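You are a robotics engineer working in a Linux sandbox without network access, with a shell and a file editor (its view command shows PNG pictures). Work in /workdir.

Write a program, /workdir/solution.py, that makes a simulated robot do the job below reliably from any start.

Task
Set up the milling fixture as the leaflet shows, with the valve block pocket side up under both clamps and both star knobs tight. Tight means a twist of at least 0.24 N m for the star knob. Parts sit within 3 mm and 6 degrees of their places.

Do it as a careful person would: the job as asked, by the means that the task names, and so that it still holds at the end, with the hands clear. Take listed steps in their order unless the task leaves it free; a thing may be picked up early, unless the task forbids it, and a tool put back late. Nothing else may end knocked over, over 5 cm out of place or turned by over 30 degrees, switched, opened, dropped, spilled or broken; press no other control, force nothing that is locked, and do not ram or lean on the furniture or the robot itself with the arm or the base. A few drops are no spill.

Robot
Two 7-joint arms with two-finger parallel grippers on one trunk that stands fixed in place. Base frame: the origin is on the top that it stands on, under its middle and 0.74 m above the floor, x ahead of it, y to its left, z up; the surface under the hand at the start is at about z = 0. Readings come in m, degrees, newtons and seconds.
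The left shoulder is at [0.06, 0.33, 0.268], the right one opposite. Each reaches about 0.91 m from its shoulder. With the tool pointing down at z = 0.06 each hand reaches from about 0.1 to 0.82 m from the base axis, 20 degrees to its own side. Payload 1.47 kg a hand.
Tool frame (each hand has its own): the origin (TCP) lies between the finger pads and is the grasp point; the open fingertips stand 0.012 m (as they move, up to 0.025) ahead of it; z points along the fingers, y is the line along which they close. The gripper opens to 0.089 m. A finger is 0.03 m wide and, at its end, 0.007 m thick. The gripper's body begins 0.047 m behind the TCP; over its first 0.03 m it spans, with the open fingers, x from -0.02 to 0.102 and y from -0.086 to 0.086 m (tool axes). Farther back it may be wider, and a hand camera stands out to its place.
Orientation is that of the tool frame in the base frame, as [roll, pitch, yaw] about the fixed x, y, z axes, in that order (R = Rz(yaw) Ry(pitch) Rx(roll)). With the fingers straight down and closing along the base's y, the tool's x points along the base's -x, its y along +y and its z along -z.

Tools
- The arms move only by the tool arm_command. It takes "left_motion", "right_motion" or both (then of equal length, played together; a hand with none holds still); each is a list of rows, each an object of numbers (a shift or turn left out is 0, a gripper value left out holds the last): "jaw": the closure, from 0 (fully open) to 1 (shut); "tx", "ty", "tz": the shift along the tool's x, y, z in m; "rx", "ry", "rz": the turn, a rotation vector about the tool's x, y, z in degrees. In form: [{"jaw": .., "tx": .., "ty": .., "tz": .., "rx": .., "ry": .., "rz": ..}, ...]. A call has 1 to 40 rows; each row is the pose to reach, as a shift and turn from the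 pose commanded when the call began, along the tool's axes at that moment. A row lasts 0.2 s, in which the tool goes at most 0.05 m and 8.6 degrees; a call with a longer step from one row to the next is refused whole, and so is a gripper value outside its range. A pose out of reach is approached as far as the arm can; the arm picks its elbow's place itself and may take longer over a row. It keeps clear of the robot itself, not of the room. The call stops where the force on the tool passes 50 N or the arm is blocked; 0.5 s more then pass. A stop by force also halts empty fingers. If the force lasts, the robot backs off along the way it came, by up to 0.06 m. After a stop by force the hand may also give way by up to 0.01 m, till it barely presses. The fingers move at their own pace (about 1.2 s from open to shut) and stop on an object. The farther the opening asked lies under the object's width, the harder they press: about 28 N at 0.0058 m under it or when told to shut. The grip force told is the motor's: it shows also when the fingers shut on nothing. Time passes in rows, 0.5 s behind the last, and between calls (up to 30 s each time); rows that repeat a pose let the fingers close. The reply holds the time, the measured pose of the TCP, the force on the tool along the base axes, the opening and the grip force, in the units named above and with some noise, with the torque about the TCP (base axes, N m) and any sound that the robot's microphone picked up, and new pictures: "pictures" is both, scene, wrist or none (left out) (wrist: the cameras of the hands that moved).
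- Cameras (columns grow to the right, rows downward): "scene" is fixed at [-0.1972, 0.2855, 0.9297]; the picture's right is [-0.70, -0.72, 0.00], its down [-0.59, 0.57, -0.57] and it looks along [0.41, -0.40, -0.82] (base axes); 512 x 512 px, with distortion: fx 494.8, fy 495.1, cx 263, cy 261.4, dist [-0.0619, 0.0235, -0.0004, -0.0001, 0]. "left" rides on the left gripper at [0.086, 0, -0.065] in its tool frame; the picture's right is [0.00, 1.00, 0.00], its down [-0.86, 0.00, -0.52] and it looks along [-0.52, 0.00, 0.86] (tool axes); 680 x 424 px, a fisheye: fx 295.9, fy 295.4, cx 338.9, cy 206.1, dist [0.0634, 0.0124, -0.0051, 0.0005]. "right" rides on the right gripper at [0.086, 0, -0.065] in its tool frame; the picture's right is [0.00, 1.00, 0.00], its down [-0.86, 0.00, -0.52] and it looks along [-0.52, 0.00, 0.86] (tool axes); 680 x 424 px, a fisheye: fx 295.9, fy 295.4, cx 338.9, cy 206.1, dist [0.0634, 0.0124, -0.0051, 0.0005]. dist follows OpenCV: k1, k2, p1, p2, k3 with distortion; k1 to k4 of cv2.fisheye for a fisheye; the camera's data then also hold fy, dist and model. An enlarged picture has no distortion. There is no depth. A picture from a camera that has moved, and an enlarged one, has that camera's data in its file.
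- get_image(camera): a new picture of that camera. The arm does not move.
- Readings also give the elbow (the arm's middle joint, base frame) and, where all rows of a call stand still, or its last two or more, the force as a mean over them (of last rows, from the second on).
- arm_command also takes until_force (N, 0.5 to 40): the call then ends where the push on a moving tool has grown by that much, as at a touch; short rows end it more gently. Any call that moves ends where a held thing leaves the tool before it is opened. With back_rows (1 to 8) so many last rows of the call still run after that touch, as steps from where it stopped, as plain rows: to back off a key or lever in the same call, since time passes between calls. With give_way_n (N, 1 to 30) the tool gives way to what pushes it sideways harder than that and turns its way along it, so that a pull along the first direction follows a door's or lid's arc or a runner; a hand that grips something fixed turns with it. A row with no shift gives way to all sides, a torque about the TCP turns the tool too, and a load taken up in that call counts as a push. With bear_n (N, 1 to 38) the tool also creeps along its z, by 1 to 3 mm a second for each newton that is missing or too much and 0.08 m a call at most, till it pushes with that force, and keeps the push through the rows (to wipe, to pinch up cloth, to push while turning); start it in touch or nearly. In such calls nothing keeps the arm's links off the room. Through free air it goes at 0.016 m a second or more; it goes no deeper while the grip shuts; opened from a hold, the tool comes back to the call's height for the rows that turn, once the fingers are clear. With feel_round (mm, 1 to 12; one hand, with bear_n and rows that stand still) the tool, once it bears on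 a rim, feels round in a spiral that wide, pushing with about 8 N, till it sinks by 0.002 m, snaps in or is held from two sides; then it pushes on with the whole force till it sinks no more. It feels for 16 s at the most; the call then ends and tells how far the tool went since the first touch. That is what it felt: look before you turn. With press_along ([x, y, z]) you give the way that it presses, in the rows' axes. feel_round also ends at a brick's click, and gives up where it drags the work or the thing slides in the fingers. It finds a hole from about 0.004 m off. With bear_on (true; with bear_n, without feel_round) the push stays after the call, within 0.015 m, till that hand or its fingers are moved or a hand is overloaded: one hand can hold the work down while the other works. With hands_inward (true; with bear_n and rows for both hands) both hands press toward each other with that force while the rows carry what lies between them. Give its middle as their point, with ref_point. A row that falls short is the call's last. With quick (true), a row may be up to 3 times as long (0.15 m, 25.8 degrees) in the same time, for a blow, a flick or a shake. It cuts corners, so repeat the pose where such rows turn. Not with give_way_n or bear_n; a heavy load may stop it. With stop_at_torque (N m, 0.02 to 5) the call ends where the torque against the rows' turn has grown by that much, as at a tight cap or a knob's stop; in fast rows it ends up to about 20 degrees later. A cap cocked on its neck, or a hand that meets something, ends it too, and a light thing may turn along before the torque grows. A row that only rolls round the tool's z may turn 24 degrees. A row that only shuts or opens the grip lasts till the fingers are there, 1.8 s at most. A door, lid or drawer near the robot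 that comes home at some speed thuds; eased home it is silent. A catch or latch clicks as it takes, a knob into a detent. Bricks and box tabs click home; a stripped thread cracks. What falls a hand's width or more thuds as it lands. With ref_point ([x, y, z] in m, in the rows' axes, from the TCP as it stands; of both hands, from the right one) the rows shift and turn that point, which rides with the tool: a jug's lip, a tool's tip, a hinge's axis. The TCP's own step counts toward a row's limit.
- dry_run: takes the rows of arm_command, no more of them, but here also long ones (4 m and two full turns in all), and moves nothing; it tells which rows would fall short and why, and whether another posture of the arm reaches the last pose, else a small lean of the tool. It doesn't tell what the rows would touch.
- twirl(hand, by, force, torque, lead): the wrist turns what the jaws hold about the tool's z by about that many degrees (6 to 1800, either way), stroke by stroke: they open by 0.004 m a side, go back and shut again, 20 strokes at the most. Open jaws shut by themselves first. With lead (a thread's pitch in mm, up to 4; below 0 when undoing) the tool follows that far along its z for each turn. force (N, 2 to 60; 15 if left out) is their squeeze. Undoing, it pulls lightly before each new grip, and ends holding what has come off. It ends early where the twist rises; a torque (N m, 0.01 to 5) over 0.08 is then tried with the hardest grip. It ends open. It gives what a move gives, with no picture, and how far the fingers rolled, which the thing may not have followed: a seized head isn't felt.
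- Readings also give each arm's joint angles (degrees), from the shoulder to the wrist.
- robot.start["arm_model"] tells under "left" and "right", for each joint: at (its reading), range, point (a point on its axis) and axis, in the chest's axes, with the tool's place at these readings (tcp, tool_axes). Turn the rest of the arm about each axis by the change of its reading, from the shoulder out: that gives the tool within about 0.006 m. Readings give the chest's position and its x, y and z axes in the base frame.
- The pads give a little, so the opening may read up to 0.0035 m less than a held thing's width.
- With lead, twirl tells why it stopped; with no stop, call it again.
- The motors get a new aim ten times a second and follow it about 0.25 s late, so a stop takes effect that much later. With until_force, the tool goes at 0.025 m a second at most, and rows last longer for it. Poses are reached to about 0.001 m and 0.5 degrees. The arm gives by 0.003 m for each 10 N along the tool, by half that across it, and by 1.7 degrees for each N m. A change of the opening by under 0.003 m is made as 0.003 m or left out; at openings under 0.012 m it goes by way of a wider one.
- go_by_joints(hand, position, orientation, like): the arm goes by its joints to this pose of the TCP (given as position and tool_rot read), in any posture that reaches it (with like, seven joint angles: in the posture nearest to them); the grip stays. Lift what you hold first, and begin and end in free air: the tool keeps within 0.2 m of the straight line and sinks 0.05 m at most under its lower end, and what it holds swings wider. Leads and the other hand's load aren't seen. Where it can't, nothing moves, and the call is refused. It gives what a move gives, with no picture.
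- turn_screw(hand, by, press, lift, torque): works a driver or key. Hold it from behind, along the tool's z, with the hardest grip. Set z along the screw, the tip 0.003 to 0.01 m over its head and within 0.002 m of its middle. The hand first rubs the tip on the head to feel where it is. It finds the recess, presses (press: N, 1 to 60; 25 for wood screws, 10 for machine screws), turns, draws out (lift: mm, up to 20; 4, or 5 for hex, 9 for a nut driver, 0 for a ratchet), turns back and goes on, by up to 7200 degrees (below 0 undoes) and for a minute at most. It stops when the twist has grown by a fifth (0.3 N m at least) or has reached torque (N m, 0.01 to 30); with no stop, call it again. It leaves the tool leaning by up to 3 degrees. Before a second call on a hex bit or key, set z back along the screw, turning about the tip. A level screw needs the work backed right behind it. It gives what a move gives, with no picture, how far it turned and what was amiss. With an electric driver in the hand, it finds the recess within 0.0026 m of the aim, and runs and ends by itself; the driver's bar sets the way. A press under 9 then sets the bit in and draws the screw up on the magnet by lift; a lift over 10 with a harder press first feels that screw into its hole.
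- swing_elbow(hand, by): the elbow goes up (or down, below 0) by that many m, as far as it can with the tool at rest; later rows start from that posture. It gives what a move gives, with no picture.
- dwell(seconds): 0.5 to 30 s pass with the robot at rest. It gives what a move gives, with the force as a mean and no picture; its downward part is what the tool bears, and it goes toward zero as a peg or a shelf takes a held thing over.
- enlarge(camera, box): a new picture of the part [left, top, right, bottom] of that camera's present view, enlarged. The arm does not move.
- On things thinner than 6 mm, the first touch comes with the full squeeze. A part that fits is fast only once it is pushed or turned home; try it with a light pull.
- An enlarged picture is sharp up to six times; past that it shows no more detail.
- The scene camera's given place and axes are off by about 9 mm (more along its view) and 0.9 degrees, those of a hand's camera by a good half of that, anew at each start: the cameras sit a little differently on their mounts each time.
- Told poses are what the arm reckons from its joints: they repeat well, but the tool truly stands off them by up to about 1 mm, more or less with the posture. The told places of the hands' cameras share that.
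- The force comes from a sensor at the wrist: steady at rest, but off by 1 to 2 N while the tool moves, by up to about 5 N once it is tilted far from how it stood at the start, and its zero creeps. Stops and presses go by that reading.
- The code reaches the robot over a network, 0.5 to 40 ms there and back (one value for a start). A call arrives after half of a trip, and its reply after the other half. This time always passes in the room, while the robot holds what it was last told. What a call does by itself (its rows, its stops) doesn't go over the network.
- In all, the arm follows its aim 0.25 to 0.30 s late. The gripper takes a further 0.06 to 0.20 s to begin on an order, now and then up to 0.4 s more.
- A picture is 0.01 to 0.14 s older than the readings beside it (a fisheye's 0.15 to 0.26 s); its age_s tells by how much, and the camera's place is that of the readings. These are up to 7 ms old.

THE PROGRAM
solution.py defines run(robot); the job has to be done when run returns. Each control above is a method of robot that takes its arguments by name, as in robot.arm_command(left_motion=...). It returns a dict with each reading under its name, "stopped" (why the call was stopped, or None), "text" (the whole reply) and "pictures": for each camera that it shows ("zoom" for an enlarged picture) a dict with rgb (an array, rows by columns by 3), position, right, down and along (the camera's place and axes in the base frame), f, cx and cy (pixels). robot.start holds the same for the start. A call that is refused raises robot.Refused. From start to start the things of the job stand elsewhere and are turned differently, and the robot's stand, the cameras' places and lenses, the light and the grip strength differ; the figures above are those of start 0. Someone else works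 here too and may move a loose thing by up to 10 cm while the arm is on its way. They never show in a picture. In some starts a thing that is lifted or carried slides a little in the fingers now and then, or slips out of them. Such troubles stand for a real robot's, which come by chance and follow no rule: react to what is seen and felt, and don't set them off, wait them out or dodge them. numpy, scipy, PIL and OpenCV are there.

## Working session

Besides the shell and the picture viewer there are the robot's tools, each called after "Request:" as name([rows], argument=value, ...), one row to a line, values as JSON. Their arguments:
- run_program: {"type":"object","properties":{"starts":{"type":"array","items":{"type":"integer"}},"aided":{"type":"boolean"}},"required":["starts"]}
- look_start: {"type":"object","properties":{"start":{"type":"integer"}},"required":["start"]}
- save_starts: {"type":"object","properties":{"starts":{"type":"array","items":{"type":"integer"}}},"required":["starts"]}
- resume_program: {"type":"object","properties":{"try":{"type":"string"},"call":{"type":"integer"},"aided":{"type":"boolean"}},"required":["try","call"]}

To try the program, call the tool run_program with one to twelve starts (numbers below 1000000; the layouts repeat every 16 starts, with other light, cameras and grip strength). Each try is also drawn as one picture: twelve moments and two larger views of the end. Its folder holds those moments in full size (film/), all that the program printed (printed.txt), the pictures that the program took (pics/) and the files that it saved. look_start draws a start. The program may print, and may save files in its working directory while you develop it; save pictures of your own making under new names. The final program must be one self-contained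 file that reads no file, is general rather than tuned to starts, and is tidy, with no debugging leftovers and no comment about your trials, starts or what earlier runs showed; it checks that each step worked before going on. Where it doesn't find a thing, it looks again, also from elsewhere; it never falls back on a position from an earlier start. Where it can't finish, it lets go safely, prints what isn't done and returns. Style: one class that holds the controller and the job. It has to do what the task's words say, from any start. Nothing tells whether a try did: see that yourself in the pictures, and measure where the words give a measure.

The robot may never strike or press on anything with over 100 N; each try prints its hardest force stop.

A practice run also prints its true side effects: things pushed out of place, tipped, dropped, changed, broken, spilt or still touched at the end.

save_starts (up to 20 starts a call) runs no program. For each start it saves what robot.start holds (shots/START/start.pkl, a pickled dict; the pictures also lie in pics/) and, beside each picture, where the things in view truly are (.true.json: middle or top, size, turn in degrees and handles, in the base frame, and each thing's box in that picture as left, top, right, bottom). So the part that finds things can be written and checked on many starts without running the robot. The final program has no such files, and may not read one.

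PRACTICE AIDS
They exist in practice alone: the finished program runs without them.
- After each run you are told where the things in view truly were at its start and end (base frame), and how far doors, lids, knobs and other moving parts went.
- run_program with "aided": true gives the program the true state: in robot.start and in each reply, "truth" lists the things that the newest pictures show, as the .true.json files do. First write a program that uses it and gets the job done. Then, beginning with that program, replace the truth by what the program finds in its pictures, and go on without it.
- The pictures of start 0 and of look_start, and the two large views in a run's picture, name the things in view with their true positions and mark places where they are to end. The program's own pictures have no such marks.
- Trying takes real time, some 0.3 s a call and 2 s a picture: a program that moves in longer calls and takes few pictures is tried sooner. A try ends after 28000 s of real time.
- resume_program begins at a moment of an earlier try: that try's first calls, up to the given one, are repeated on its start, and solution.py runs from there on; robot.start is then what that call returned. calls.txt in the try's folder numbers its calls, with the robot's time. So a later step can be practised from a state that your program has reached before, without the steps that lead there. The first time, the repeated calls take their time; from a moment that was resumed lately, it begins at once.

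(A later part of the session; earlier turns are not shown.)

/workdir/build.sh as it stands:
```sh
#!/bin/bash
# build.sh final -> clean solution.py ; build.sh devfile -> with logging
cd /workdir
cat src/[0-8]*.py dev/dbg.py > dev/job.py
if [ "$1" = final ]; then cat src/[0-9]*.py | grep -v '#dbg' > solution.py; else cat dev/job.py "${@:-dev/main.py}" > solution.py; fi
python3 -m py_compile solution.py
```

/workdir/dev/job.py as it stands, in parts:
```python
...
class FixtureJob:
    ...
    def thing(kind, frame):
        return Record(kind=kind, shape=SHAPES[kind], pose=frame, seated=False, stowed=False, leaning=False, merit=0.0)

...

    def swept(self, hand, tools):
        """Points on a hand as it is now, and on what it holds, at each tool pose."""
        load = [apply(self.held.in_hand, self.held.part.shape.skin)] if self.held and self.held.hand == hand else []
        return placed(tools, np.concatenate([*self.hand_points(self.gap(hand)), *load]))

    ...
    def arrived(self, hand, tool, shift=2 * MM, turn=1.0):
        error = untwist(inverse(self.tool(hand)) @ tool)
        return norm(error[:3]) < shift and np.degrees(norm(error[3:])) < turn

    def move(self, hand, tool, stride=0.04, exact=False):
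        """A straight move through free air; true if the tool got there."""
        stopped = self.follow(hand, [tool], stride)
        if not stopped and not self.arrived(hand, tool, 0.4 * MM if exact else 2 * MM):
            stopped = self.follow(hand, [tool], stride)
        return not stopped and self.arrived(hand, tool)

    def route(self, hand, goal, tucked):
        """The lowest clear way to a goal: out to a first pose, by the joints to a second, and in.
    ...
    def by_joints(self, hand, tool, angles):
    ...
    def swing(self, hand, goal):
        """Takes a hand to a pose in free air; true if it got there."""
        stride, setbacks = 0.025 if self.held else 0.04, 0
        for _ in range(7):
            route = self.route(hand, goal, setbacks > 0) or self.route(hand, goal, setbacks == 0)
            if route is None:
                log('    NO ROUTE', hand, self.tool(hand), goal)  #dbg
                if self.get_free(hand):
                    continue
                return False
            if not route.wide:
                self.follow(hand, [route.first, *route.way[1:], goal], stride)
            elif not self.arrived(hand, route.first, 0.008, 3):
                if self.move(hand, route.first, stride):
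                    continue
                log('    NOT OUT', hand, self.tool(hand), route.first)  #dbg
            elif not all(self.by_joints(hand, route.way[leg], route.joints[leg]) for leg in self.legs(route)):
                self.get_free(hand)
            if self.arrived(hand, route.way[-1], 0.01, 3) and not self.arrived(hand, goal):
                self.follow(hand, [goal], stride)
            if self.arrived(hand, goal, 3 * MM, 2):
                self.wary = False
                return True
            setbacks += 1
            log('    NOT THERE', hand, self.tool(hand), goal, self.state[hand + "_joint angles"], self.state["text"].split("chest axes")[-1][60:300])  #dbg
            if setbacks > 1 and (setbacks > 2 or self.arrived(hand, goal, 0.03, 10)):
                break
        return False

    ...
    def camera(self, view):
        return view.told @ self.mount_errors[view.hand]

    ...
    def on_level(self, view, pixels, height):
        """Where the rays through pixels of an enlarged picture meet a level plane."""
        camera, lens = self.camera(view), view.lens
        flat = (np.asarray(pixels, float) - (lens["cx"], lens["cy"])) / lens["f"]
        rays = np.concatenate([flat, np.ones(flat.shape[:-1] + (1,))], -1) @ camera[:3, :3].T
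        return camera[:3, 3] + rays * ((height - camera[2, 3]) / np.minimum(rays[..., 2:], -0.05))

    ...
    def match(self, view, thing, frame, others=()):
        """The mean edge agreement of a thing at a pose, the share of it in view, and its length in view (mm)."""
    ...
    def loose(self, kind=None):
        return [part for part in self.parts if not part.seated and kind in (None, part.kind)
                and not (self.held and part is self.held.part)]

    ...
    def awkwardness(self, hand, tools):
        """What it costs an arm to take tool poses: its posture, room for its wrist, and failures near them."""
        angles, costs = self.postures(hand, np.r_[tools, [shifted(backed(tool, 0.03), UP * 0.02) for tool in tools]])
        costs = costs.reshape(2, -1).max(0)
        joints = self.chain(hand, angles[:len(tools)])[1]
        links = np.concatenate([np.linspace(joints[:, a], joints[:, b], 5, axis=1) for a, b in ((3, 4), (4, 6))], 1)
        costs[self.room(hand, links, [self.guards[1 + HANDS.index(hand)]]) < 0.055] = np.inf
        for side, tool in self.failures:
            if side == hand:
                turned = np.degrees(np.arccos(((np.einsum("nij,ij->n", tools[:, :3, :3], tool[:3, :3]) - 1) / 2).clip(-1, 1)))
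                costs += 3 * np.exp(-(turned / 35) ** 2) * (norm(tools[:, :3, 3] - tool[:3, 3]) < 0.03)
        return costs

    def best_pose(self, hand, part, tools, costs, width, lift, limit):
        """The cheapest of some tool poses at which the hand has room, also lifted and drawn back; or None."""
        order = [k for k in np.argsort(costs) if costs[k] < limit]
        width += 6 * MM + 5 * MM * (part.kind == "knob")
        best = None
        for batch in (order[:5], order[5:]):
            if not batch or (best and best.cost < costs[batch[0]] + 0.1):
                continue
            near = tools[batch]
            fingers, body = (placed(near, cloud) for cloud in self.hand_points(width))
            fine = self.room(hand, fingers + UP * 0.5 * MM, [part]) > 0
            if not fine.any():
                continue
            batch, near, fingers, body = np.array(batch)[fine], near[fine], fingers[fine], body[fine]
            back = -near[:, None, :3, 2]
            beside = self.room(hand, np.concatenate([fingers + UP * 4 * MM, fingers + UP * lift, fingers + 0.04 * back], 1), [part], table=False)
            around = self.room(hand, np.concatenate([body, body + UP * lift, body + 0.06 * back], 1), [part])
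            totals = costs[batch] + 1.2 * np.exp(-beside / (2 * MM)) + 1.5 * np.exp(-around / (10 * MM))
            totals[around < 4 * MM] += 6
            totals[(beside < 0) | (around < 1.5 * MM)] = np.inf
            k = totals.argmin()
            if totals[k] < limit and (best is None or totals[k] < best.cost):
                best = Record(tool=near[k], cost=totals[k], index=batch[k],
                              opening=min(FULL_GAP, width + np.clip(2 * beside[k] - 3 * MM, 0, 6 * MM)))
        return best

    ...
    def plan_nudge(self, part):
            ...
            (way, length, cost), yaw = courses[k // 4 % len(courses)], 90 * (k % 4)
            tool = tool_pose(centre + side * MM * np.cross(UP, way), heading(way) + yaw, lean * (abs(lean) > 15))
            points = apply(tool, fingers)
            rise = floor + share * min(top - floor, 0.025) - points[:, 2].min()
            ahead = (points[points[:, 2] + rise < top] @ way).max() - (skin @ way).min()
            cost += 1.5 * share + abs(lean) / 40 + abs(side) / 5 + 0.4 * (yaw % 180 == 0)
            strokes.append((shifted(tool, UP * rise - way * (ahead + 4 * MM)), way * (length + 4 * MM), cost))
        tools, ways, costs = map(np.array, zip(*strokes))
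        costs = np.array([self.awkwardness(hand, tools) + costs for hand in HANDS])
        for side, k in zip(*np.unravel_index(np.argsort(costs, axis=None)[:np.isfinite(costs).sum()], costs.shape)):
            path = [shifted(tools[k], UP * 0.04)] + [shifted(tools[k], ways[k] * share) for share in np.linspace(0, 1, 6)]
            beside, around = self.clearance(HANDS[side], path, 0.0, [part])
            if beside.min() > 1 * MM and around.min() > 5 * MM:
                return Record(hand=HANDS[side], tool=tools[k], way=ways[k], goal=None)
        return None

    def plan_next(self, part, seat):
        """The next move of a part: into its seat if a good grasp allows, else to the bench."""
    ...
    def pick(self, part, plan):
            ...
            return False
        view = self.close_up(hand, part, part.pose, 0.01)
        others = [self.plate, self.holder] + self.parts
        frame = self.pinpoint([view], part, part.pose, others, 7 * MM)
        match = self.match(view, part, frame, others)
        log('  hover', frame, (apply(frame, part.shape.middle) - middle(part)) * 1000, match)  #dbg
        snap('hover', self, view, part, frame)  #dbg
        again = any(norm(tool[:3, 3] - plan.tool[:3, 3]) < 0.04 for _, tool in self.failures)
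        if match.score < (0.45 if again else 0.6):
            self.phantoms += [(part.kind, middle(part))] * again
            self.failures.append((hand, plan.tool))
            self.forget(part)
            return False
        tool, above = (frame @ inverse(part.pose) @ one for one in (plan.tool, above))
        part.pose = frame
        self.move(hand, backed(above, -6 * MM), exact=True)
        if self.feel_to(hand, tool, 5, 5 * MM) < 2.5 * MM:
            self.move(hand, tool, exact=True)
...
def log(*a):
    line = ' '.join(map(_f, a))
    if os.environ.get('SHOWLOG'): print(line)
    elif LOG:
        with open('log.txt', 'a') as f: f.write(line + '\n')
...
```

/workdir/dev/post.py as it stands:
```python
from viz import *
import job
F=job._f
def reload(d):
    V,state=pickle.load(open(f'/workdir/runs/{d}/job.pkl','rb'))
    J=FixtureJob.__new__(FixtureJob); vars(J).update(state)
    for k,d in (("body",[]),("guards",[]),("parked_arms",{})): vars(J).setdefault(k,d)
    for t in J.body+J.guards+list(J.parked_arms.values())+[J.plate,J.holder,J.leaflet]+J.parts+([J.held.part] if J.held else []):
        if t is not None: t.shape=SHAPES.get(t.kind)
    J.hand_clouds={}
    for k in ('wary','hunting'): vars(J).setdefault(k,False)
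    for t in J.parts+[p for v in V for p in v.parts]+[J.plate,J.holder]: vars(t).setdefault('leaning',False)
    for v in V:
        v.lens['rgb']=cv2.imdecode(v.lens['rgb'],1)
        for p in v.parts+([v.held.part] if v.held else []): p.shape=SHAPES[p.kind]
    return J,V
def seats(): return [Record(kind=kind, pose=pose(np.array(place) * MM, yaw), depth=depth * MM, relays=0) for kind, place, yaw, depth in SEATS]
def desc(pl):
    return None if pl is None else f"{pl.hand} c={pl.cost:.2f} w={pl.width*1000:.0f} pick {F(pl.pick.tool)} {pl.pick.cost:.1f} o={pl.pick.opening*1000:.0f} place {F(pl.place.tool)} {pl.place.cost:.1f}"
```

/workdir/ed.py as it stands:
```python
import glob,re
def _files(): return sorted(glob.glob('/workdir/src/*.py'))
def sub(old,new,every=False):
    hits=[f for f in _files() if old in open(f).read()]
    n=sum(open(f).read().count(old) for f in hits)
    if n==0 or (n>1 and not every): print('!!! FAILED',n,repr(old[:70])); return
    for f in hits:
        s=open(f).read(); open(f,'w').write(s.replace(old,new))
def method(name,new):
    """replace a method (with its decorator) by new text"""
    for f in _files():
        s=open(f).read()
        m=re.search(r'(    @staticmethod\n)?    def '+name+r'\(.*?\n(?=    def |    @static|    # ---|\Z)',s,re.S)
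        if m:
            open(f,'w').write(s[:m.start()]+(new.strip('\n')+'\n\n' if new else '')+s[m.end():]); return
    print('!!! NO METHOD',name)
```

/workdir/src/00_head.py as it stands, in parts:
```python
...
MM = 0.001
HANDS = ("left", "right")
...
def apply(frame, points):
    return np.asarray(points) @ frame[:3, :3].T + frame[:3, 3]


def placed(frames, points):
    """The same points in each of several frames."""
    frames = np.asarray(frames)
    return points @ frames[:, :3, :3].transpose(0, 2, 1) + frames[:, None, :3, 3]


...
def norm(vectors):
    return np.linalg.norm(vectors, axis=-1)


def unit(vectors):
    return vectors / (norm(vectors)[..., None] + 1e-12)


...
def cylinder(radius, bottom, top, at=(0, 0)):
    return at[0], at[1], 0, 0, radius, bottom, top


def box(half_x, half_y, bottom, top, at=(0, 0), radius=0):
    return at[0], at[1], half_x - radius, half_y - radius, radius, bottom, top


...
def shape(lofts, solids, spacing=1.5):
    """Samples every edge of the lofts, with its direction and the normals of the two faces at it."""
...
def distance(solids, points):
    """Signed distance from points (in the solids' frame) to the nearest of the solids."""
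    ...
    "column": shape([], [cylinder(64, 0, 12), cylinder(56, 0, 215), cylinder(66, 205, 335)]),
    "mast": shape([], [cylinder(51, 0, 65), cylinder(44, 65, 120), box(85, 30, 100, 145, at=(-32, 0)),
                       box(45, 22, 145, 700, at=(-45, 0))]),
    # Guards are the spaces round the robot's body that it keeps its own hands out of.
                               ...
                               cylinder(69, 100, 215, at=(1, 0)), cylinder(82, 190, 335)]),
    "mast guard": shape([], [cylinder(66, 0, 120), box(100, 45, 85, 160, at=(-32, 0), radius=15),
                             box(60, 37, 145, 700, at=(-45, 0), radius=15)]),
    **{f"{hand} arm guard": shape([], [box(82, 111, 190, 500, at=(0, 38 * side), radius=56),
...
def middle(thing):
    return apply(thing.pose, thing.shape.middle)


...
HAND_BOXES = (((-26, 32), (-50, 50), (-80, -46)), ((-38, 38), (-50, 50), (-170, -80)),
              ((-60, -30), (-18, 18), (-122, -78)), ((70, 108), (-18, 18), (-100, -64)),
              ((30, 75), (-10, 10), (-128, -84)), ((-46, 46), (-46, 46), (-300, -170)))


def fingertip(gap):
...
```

View /workdir/tmp/a.png

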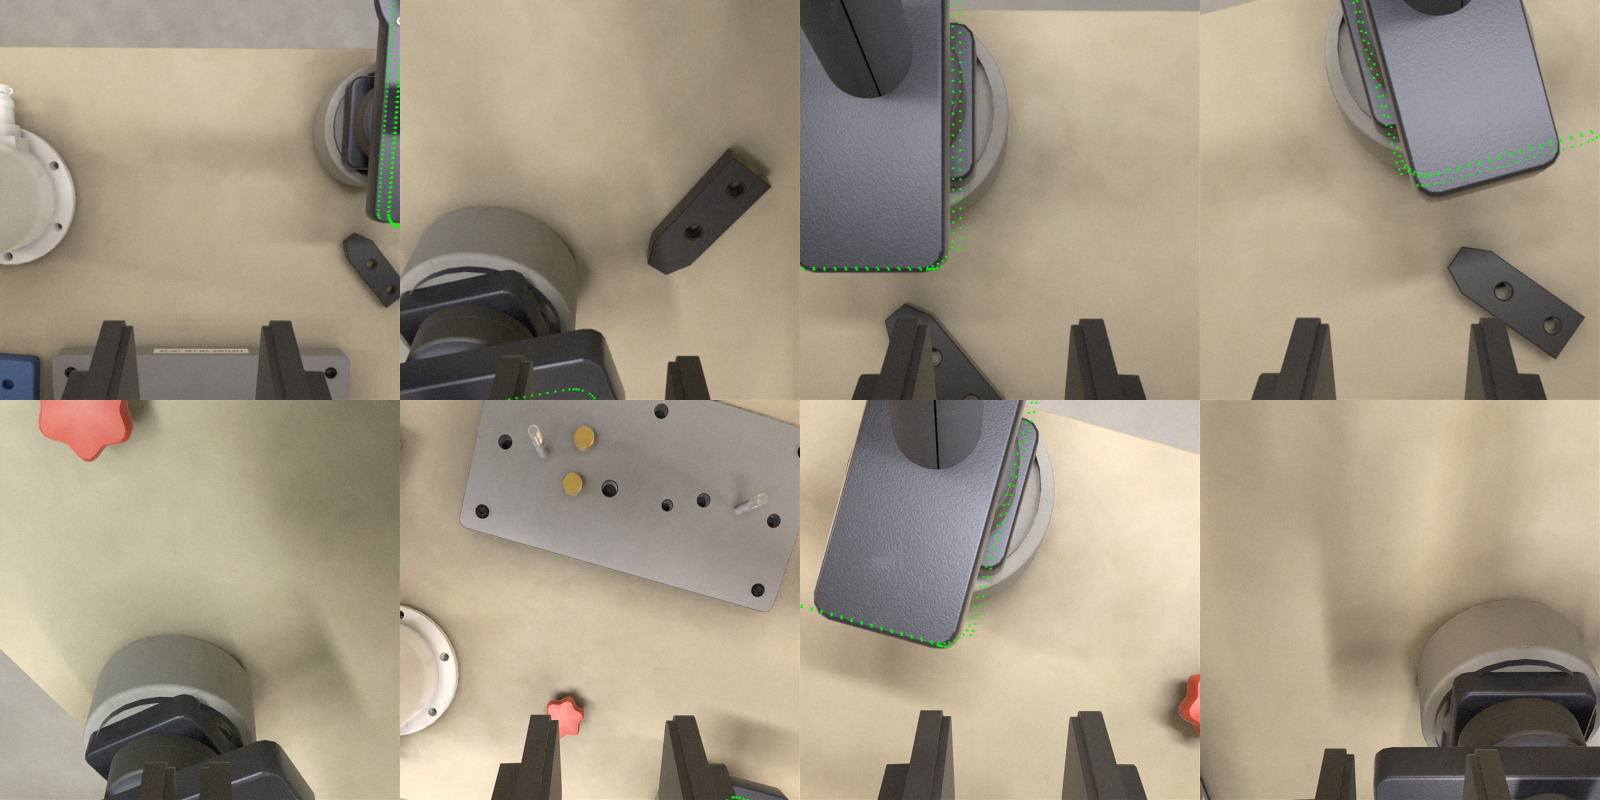

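```bash
cd /workdir/dev && cat > t44.py <<'E'
from post import *
ims=[]
R=[(reload(run),ks) for run,ks in (('032_start76',(154,155,164,168)),('032_start46',(54,60,71,72)))]
def ray(J,v,px):
    s=v.lens['rgb'].shape[1]/400; c=J.camera(v); return c[:3,3],unit(J.on_level(v,np.array(px)*s,0.05)-c[:3,3])
def tri(rs):
    A=sum(np.eye(3)-np.outer(d,d) for o,d in rs); b=sum((np.eye(3)-np.outer(d,d))@o for o,d in rs); p=np.linalg.solve(A,b); return p*1000,[round(1000*norm(np.cross(p-o,d)),1) for o,d in rs]
(J,V),_=R[0]; (J2,V2),_=R[1]
print(tri([ray(J,V[164],(143,268)),ray(J,V[168],(362,162)),ray(J2,V2[71],(152,248))]))
print(tri([ray(J,V[168],(218,197)),ray(J2,V2[71],(12,212)),ray(J,V[155],(200,340))]))
E
python3 t44.py
```

```text
(array([ 72.3911,  25.3854, 102.1337]), [np.float64(0.8), np.float64(0.6), np.float64(0.9)])
(array([ 66.3249, -30.5172,  53.1702]), [np.float64(5.4), np.float64(14.2), np.float64(10.2)])
```

```bash
cd /workdir && cat > tmp/e.py <<'E'
from ed import *
sub('''    "mast": shape([], [cylinder(51, 0, 65), cylinder(44, 65, 120), box(85, 30, 100, 145, at=(-32, 0)),
                       box(45, 22, 145, 700, at=(-45, 0))]),''','''    "mast": shape([], [cylinder(51, 0, 65), cylinder(44, 65, 120), box(97, 30, 80, 106, at=(-20, 0)),
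                       box(85, 30, 100, 145, at=(-32, 0)), box(45, 22, 145, 700, at=(-45, 0))]),''')
sub('''    "mast guard": shape([], [cylinder(66, 0, 120), box(100, 45, 85, 160, at=(-32, 0), radius=15),
                             box(60, 37, 145, 700, at=(-45, 0), radius=15)]),''','''    "mast guard": shape([], [cylinder(66, 0, 120), box(100, 35, 75, 110, at=(-20, 0), radius=8),
                             box(100, 45, 85, 160, at=(-32, 0), radius=15),
                             box(60, 37, 145, 700, at=(-45, 0), radius=15)]),''')
# stalled arm
sub('''        """Takes a hand to a pose in free air; true if it got there."""
        stride, setbacks = 0.025 if self.held else 0.04, 0
''','''        """Takes a hand to a pose in free air, by the joints if the way is wide or the arm stalls; true if it got there."""
        stride, setbacks, stalled = 0.025 if self.held else 0.04, 0, False
''')
sub('''            if not route.wide:
''','''            if not (route.wide or stalled):
''')
sub('''                if self.move(hand, route.first, stride):
                    continue
''','''                if self.move(hand, route.first, stride) or stalled and self.by_joints(hand, route.first, route.joints[0]):
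                    continue
''')
sub('''            if setbacks > 1 and (setbacks > 2 or self.arrived(hand, goal, 0.03, 10)):
                break
''','''            near = self.arrived(hand, goal, 0.03, 10)
            stalled = not (near or self.wary)
            if setbacks > 2 - near:
                break
''')
# failures and thin things
sub('''        """What it costs an arm to take tool poses: its posture, room for its wrist, and failures near them."""
''','''        """What it costs an arm to take tool poses: its posture, and room for its wrist."""
''')
sub('''< 0.055] = np.inf
        for side, tool in self.failures:
''','''< 0.055] = np.inf
        return costs

    def mistrust(self, hand, tools):
        """What it costs to try tool poses that are like those at which the hand has failed."""
        costs = np.zeros(len(tools))
        for side, tool in self.failures:
''')
sub('''        order = [k for k in np.argsort(costs) if costs[k] < limit]
''','''        costs = costs + self.mistrust(hand, tools)
        order = [k for k in np.argsort(costs) if costs[k] < limit]
''')
sub('''        costs = np.array([self.awkwardness(hand, tools) + costs for hand in HANDS])
''','''        costs = np.array([self.awkwardness(hand, tools) + self.mistrust(hand, tools) + costs for hand in HANDS])
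''')
sub('''            totals = costs[batch] + 1.2 * np.exp(-beside''','''            around = np.minimum(around, self.room_at_tips(near, part) + MM)
            totals = costs[batch] + 1.2 * np.exp(-beside''')
sub('''    def swept(self, hand, tools):
''','''    def room_at_tips(self, tools, part):
        """How far the hand's body is, at each tool pose, from the tips and corners of the fixture and the other parts."""
        tips = np.concatenate([apply(thing.pose, thing.shape.hull) for thing in [self.plate] + self.parts if thing is not part])
        tips = tips[norm(tips[:, None] - tools[:, :3, 3]).min(1) < 0.2]
        return distance(HAND_SOLIDS, placed(np.linalg.inv(tools), tips)).min(1, initial=np.inf)

    def swept(self, hand, tools):
''')
sub('''(-46, 46), (-300, -170)))
''','''(-46, 46), (-300, -170)))
HAND_SOLIDS = np.array([box(np.ptp(x) / 2, y[1], *z, at=(np.mean(x), 0)) for x, y, z in HAND_BOXES]) * MM
''')
sub('''            if beside.min() > 1 * MM and around.min() > 5 * MM:
''','''            if beside.min() > 1 * MM and min(around.min(), self.room_at_tips(np.array(path), part).min()) > 4 * MM:
''')
E
PYTHONPATH=. python3 tmp/e.py && ./build.sh && cat dev/t37.py && cd dev && cat > t45.py <<'E'
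from post import *
J,V=reload('032_start76')
post=min(J.loose('post'),key=lambda p:norm(middle(p)-(0.351,-0.025,0.04)))
S=seats()
for fl in (J.failures,[]):
  J.failures=fl
  for s in (S[6],):
    t=time.process_time(); pl=J.plan_next(post,s); print(len(fl),pl and (pl.hand,pl.goal.seat is not None,pl.cost,F(pl.tool)),time.process_time()-t)
E
python3 t45.py; sed -n 1120,1150p ../runs/032_start76/log.txt | cut -c1-200
```

```text
from post import *
S=seats()
for run,kind in (('030_start12','post'),('030_start15','washer'),('023_start12','post')):
    J,V=reload(run); self=J; J.failures=[]
    part=[p for p in J.loose(kind)][0]; seat=[s for s in S if s.kind==kind][-1]
    t=time.time(); p=J.plan_next(part,seat); print(run,F(part.pose),p and (p.hand,p.cost,F(p.tool),F(p.in_hand)),round(time.time()-t))
    t=time.time(); p=J.plan_nudge(part); print('  nudge',p and F(p),round(time.time()-t))
9 ('left', True, np.float64(9.219362461516186), '<[339.9 -33.1  61.2] yaw -149.1 lean -24.2>') 3.796723927
0 ('left', True, np.float64(6.220635792350899), '<[339.9 -33.1  61.2] yaw -149.1 lean -24.2>') 3.5260933350000006
      guess post [-0.8  -0.01 -0.6 ] [ 0.4327 -0.3117  0.0238] {score=0.2385 share=1 length=209.4} 0.8984 0.5707
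      guess post [-0.83  0.04  0.55] [ 0.44   -0.3123  0.0212] {score=0.298 share=1 length=220} 0.8449 0.6038
  blob [ 0.4354 -0.3094  0.025 ] 515 True True (post, 0, [ 0.4334 -0.3153  0.01  ], 0.5574, 1.124, False)
1667 post <[374.4 -12.8  40.7] yaw -65.9 z [-0.858 -0.513  0.002]> (left, direct, 6.508, <[339.6 -33.7  61.5] yaw -149.1 lean -24.9>, 0.0304, <[-28.1   0.   36. ] yaw 0.0 lean 65.0>)
      [view 192 ] 386 MB
  hover <[374.  -12.2  40.8] yaw -110.7 z [-0.857 -0.515  0.017]> [-0.4411  0.5862  0.4725] {score=0.4882 share=0.9086 length=203.6}
      [snap 37 ]
tile [ 0.34   -0.0314  0.    ] 1 {'post'}
      [view 193 ] 386 MB
  blob [ 0.3641 -0.0193  0.025 ] 307 True False None
  blob [ 0.2793 -0.1603  0.025 ] 117 True False None
  blob [ 0.3217 -0.1313  0.025 ] 299 True False None
  blob [ 0.3284 -0.0396  0.025 ] 23 True False None
inspect [ 0.3284 -0.0396  0.025 ]
      [view 194 ] 386 MB
  blob [ 0.3671 -0.0103  0.025 ] 100 False False None
  blob [ 0.3702 -0.0222  0.025 ] 94 True False None
inspect [ 0.3641 -0.0193  0.025 ]
      [view 195 ] 386 MB
      guess washer [-1.  0. -0.] [ 0.3721 -0.022   0.012 ] {score=0.382 share=1 length=74.85} 0.3304 0.5208
      guess washer [-1.  0. -0.] [ 0.3721 -0.022   0.012 ] {score=0.382 share=1 length=74.86} 0.3304 0.5206
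      guess thin pin [-0.  0.  1.] [ 0.3647 -0.025   0.023 ] {score=0.3539 share=0.8134 length=62.76} 0.4055 0.6006
      guess post [-1.   -0.02  0.01] [ 0.3503 -0.0265  0.0412] {score=0.5389 share=1 length=207.9} 1 1.067
      guess post [-0.97 -0.01  0.25] [ 0.3492 -0.0321  0.0411] {score=0.08619 share=1 length=175.7} 0.9795 0.4768
      guess post [-1.    0.05  0.01] [ 0.3503 -0.0265  0.041 ] {score=0.5207 share=1 length=209.3} 1 1.053
      guess post [-0.83 -0.13  0.55] [ 0.3521 -0.0256  0.042 ] {score=0.325 share=1 length=228.6} 0.8721 0.5884
      guess post [-1.   -0.    0.01] [ 0.3677 -0.0456  0.0302] {score=0.1426 share=0.9784 length=168.2} 0.2779 0.1974
      guess post [-0.95  0.05  0.31] [ 0.3563 -0.0309  0.035 ] {score=0.1495 share=1 length=209.8} 0.8147 0.4266
      guess post [-0.98 -0.04  0.17] [ 0.3459 -0.0287  0.0461] {score=0.204 share=1 length=197.9} 0.997 0.6278
  blob [ 0.368 -0.016  0.025] 371 True True (post, 0.01, [ 0.3503 -0.0265  0.0412], 0.5389, 1.067, True)
1702 post <[374.3 -12.1  40.9] yaw 151.3 z [-0.858 -0.514  0.011]> (left, direct, 8.085, <[331.1 -37.9  65.7] yaw 30.9 lean 49.4>, 0.032, <[13.9  0.  54.3] yaw 0.0 lean -40.0>)
```

```bash
cd /workdir && sed -n 419,430p runs/032_start76/log.txt | cut -c1-220; sed -n 455,465p runs/032_start76/log.txt | cut -c1-220;  sed -n 490,500p runs/032_start76/log.txt | cut -c1-220; sed -n 571,582p runs/032_start76/log.txt | cut -c1-220; echo; for r in 029_start32 029_start33 029_start35 029_start36 032_start46 032_start48 032_start51 027_start18 027_start26 025_start11 022_start12 022_start4 023_start1 023_start12; do python3 - <<E
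import re
L=open('runs/$r/log.txt').read().split('\n')
for i,l in enumerate(L):
    if 'SLIPPED' in l:
        p=[x for x in L[:i] if re.match(r'[\d.]+ ([a-z ]+) <',x)][-1]
        m=re.match(r'([\d.]+) ([a-z ]+) <(\[.*?\])',p)
        print('$r',m.group(1),m.group(2),m.group(3),p.split(',')[-1],'|',l.strip(),'|',[x.strip()[:6] for x in L[i-3:i]])
E
done
```

```text
500.3 post <[ 378.  -530.3   10. ] yaw -27.2 z [ 0.827 -0.563  0.   ]> (right, direct, 5.861, <[ 415.8 -556.1   31.1] yaw -34.3 lean -35.0>, 0.032, <[-25.4   0.   43.5] yaw 0.0 lean 55.0>)
      [view 62 ] 386 MB
  hover <[ 378.9 -531.    10.4] yaw 145.7 lean -90.0> [ 0.9002 -0.6728  0.3886] {score=0.7144 share=1 length=204.1}
      [snap 26 ]
    feel_to [ 0.0156  0.034  -0.5476] None (0.5, -0.6, -1)
  grip 0.0194 0.02 28.2 (0.5, -0.6, -0.9)
    feel_to [ 0.2 -0.2 -0.4] None (0.6, -0.7, -2.2)
  place {tool=<[262.9 -21.4  62.1] yaw -40.1 lean 55.0> cost=2.523 index=23 opening=0.0314 target=<[279.5 -35.4  16.8] yaw -40.1 z [ 0. -0.  1.]>}
    SOUND 554 go_by_joints heard: thud
    STOP J 554 stopped (right hand): the held thing left the tool; the commanded pose is now the measured one <[ 428.2 -241.6  143.1] yaw -46.6 lean 14.0>
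  SLIPPED 557.6 [ 0.4205 -0.261   0.1225]
tile [ 0.4    -0.2714  0.    ] 1 {'post'}
564 post <[ 366.5 -263.3   10.1] yaw 153.7 lean -90.0> (right, direct, 7.296, <[ 400.8 -280.3   30.2] yaw -26.3 lean -20.0>, 0.032, <[-29.1   0.   32.1] yaw 0.0 lean 70.0>)
      [view 65 ] 386 MB
  hover <[ 366.7 -263.8   10.1] yaw -27.0 z [ 0.897 -0.441  0.   ]> [ 0.2738 -0.3928  0.091 ] {score=0.6599 share=1 length=220.8}
      [snap 27 ]
    feel_to [ 0.3766  0.2775 -0.3374] None (0.5, -0.8, -1.1)
  grip 0.0202 0.02 27.6 (0.6, -0.4, -0.9)
    feel_to [-0.1 -0.2  0.5] None (0.2, -0.8, -2.4)
  place {tool=<[263.8 -22.2  54.9] yaw -40.1 lean 70.0> cost=3.786 index=23 opening=0.0322 target=<[279.5 -35.4  16.8] yaw -40.1 z [ 0. -0.  1.]>}
    STOP 590.9 stopped in row 5 (right hand): the held thing left the tool; the commanded pose is now the measured one <[ 400.5 -281.3  137.9] yaw -26.4 lean -19.9>
  SLIPPED 594.5 [ 0.3918 -0.2765  0.1172]
tile [ 0.38   -0.2914  0.    ] 1 {'post'}
600.5 post <[ 368.8 -241.7   10.1] yaw 154.2 lean -90.0> (right, RELAY, 6.355, <[ 391.9 -252.8   31.7] yaw -25.8 lean -25.0>, 0.032, <[-14.1   0.   30.4] yaw 0.0 lean 65.0>)
      [view 68 ] 386 MB
  hover <[ 368.9 -242.1   10.2] yaw 154.4 lean -90.0> [ 0.094  -0.3436  0.1135] {score=0.6691 share=1 length=221.4}
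      [snap 28 ]
    feel_to [-0.4728  0.1875 -0.2647] None (0.7, -1, -1.3)
  grip 0.0194 0.02 27.4 (0.1, -1.2, -0.9)
    feel_to [-0.1  0.   0.2] None (0.2, -1, -2.4)
  place {tool=<[499.5 156.   26. ] yaw -20.0 lean 65.0> cost=2.672 index=107 opening=0.0314 target=<[520.  148.6   0. ] yaw -20.0 z [0. 0. 1.]>}
    STOP 625.6 stopped in row 5 (right hand): the held thing left the tool; the commanded pose is now the measured one <[ 392.2 -252.9  145.7] yaw -25.7 lean -24.8>
  SLIPPED 629.7 [ 0.3942 -0.2536  0.1239]
tile [ 0.36   -0.2514  0.    ] 1 {'post'}
721.5 post <[520.  148.6   0. ] yaw 60.0 z [0. 0. 1.]> (left, direct, 1.241, <[520.  148.6  42.7] yaw -20.0 lean 0.0>, 0.032, <[ 0.   0.  42.7] yaw 0.0 lean 0.0>)
      [view 77 ] 386 MB
  hover <[519.1 148.9   0.2] yaw 60.0 z [-0. -0.  1.]> [-0.9197  0.3517  0.2138] {score=0.8349 share=1 length=225}
      [snap 33 ]
    feel_to [ 0.6197 -0.5193  0.8953] None (0.1, -0.2, 0.2)
  grip 0.0194 0.02 27.9 (-0.3, -0.2, 0.9)
    feel_to [0.  0.2 0. ] None (0.1, -0.1, -0.9)
  place {tool=<[279.5 -35.5  59.4] yaw -90.1 lean -0.0> cost=0.4355 index=18 opening=0.0314 target=<[279.5 -35.4  16.8] yaw -90.1 z [ 0. -0.  1.]>}
    SOUND 772.3 go_by_joints heard: thud
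    STOP J 772.3 stopped (left hand): the held thing left the tool; the commanded pose is now the measured one <[304.5 -28.4 122.7] yaw -83.5 lean -0.3>
  SLIPPED 775.9 [ 0.308  -0.0265  0.1081]
tile [ 0.3    -0.0114  0.    ] 1 {'post'}

029_start32 234.7 button [ 408.1 -528.1   -0. ]  <[ 3.3  0.  42.3] yaw 0.0 lean -10.0>) | SLIPPED 274.3 [ 0.2486 -0.0948  0.0608] | ['feel_t', 'place ', 'STOP 2']
029_start32 1411 ball [ 131.6 -208.8    0.1]  <[10.3  0.  41. ] yaw 0.0 lean -10.0>) | SLIPPED 1437 [ 0.1875 -0.1453  0.1184] | ['feel_t', 'place ', 'STOP 1']
029_start33 709.9 washer [ 330.2 -278.    29. ]  <[ 0.   0.  26.5] yaw 0.0 lean 0.0>) | SLIPPED 746.5 [ 0.3352 -0.2023  0.1219] | ['feel_t', 'place ', 'STOP 7']
029_start33 767.2 washer [ 368.5 -244.7   -0. ]  <[ 0.   0.  26.5] yaw 0.0 lean 0.0>) | SLIPPED 788.1 [ 0.3683 -0.2446  0.0152] | ['feel_t', 'grip 0', 'STOP 7']
029_start35 351.4 button [92.8 -6.3  0. ]  <[24.2  0.  36.7] yaw 0.0 lean -40.0>) | SLIPPED 392.7 [0.1639 0.0553 0.0992] | ['place ', 'SOUND ', 'STOP 3']
029_start35 541.4 thin pin [311.8  42.9   6. ]  <[ 4.   0.  45.3] yaw 0.0 lean -10.0>) | SLIPPED 566.8 [0.2325 0.2699 0.0851] | ['feel_t', 'place ', 'STOP 5']
029_start36 719.8 clamp [238.  -40.3  -0. ]  <[ 0.1  0.  29.1] yaw 180.0 lean 10.0>) | SLIPPED 742.5 [ 0.2489 -0.0632  0.1051] | ['feel_t', 'place ', 'STOP 7']
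032_start46 224.7 button [193.5 -67.2   0. ]  <[ 9.3  0.  40.9] yaw 0.0 lean -10.0>) | SLIPPED 261.5 [ 0.2157 -0.0007  0.1248] | ['place ', 'SOUND ', 'STOP 2']
032_start46 510.3 button [ 520.  -328.7    0. ]  <[ 0.   0.  39.8] yaw 0.0 lean 0.0>) | SLIPPED 533.7 [ 0.4557 -0.0746  0.1084] | ['place ', 'SOUND ', 'STOP J']
032_start48 597.6 post [ 437.1 -459.8   10. ]  <[-29.1   0.   32.1] yaw 0.0 lean 70.0>) | SLIPPED 621.2 [ 0.4648 -0.467   0.0235] | ['[snap ', 'feel_t', 'grip 0']
032_start48 627.9 post [ 438.7 -454.9   10.1]  <[-29.1   0.   32.1] yaw 0.0 lean 70.0>) | SLIPPED 657.4 [ 0.392  -0.2199  0.1162] | ['place ', 'SOUND ', 'STOP J']
032_start48 694.1 post [ 370.1 -203.7   10. ]  <[-31.    0.   22.2] yaw 0.0 lean 90.0>) | SLIPPED 740.7 [ 0.39   -0.2064  0.1022] | ['feel_t', 'place ', 'STOP 7']
032_start51 651.1 clamp [161.  718.6   0. ]  <[ 1.   0.  26.6] yaw 0.0 lean 0.0>) | SLIPPED 674 [0.1616 0.7183 0.098 ] | ['feel_t', 'place ', 'STOP 6']
027_start18 580.6 post [184.1   2.5   0.1]  <[11.4  0.  43.6] yaw 0.0 lean -10.0>) | SLIPPED 601.6 [0.1954 0.0286 0.1207] | ['feel_t', 'place ', 'STOP 5']
027_start26 287.4 button [428.2 211.3   0. ]  <[ 0.   0.  39.8] yaw 0.0 lean 0.0>) | SLIPPED 306.4 [0.3771 0.2563 0.1035] | ['feel_t', 'place ', 'STOP 3']
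027_start26 846.3 washer [270.9  21.9  29. ]  <[-6.   0.  26.5] yaw 0.0 lean 0.0>) | SLIPPED 878.1 [0.2884 0.0909 0.1033] | ['feel_t', 'place ', 'STOP 8']
025_start11 1244 knob [ 229.1 -185.3   88.9]  <[-0.   0.  29.3] yaw 0.0 lean 0.0>) | SLIPPED 1291 [ 0.2317 -0.1745  0.125 ] | ['NOT OU', 'NOT TH', 'STOP 1']
022_start12 1072 block [ 74.3 148.7   0. ]  <[ 6.   0.  23.1] yaw 180.0 lean 0.0>) | SLIPPED 1095 [ 0.2997 -0.0418  0.1454] | ['grip 0', 'place ', 'STOP J']
022_start4 411.5 block [156.6  42.7   0. ]  <[ 6.   0.  28.5] yaw 0.0 lean -30.0>) | SLIPPED 436.2 [ 0.2328 -0.192   0.1066] | ['place ', 'STOP 4', 'STOP 4']
023_start1 578.9 clamp [403.2  47.2   0. ]  <[-1.   0.  26.6] yaw 180.0 lean 0.0>) | SLIPPED 599.6 [0.3796 0.0498 0.1043] | ['grip 0', 'place ', 'STOP 5']
023_start12 1132 post [ 295.9 -309.3   10. ] 1132 post <[ 295.9 -309.3   10. ] yaw -179.9 lean -90.0> None | SLIPPED 1186 [ 0.4612 -0.1548  0.0964] | ['grip 0', 'place ', 'STOP J']
```

```bash
cd /workdir && cat > tmp/e.py <<'E'
from ed import *
sub('''        if match.score < (0.45 if again else 0.6):
''','''        if match.score < (0.42 if again or norm(apply(frame, part.shape.middle) - middle(part)) < 2 * MM else 0.6):
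''')
E
PYTHONPATH=. python3 tmp/e.py && ./build.sh && cd dev && export OMP_NUM_THREADS=1 OPENBLAS_NUM_THREADS=1
(python3 hunt.py 026_start10 026_start2 026_start3 026_start5 028_start0 028_start13 028_start15 028_start4 029_start32 029_start33 029_start35 029_start36 > ../tmp/h1a.txt 2>&1 &
python3 hunt.py 028_start6 028_start9 030_start12 030_start14 030_start15 030_start4 030_start9 032_start46 032_start48 032_start51 032_start76 027_start18 027_start26 > ../tmp/h1b.txt 2>&1; wait); cd ../tmp; diff <(cat h0a.txt h0b.txt | sed 's/ err.*//;s/ [0-9]*s$//') <(cat h1a.txt h1b.txt | sed 's/ err.*//;s/ [0-9]*s$//'); cat h1a.txt h1b.txt | awk '{print $NF}' | tr '\n' ' '
```

```text
5c5
< 026_start10 post [481. -78.  10.] 0.0 MISS 
---
> 026_start10 post [481. -78.  10.] 0.0 ok  step 1/17
3s 4s 31s 3s 5s 17s 0s 16s 4s 5s 0s 3s 4s 9s 35s 8s 3s 4s 19s 4s 3s 3s 2s 2s 37s 5s 6s 3s 4s 5s 3s 3s 17s 2s 3s 4s 19s 2s 12s 2s 5s 2s 5s 3s 2s 19s 20s 6s 3s 23s 7s 3s 21s 18s 6s 6s 2s 6s 10s 7s 3s 2s 6s 
```

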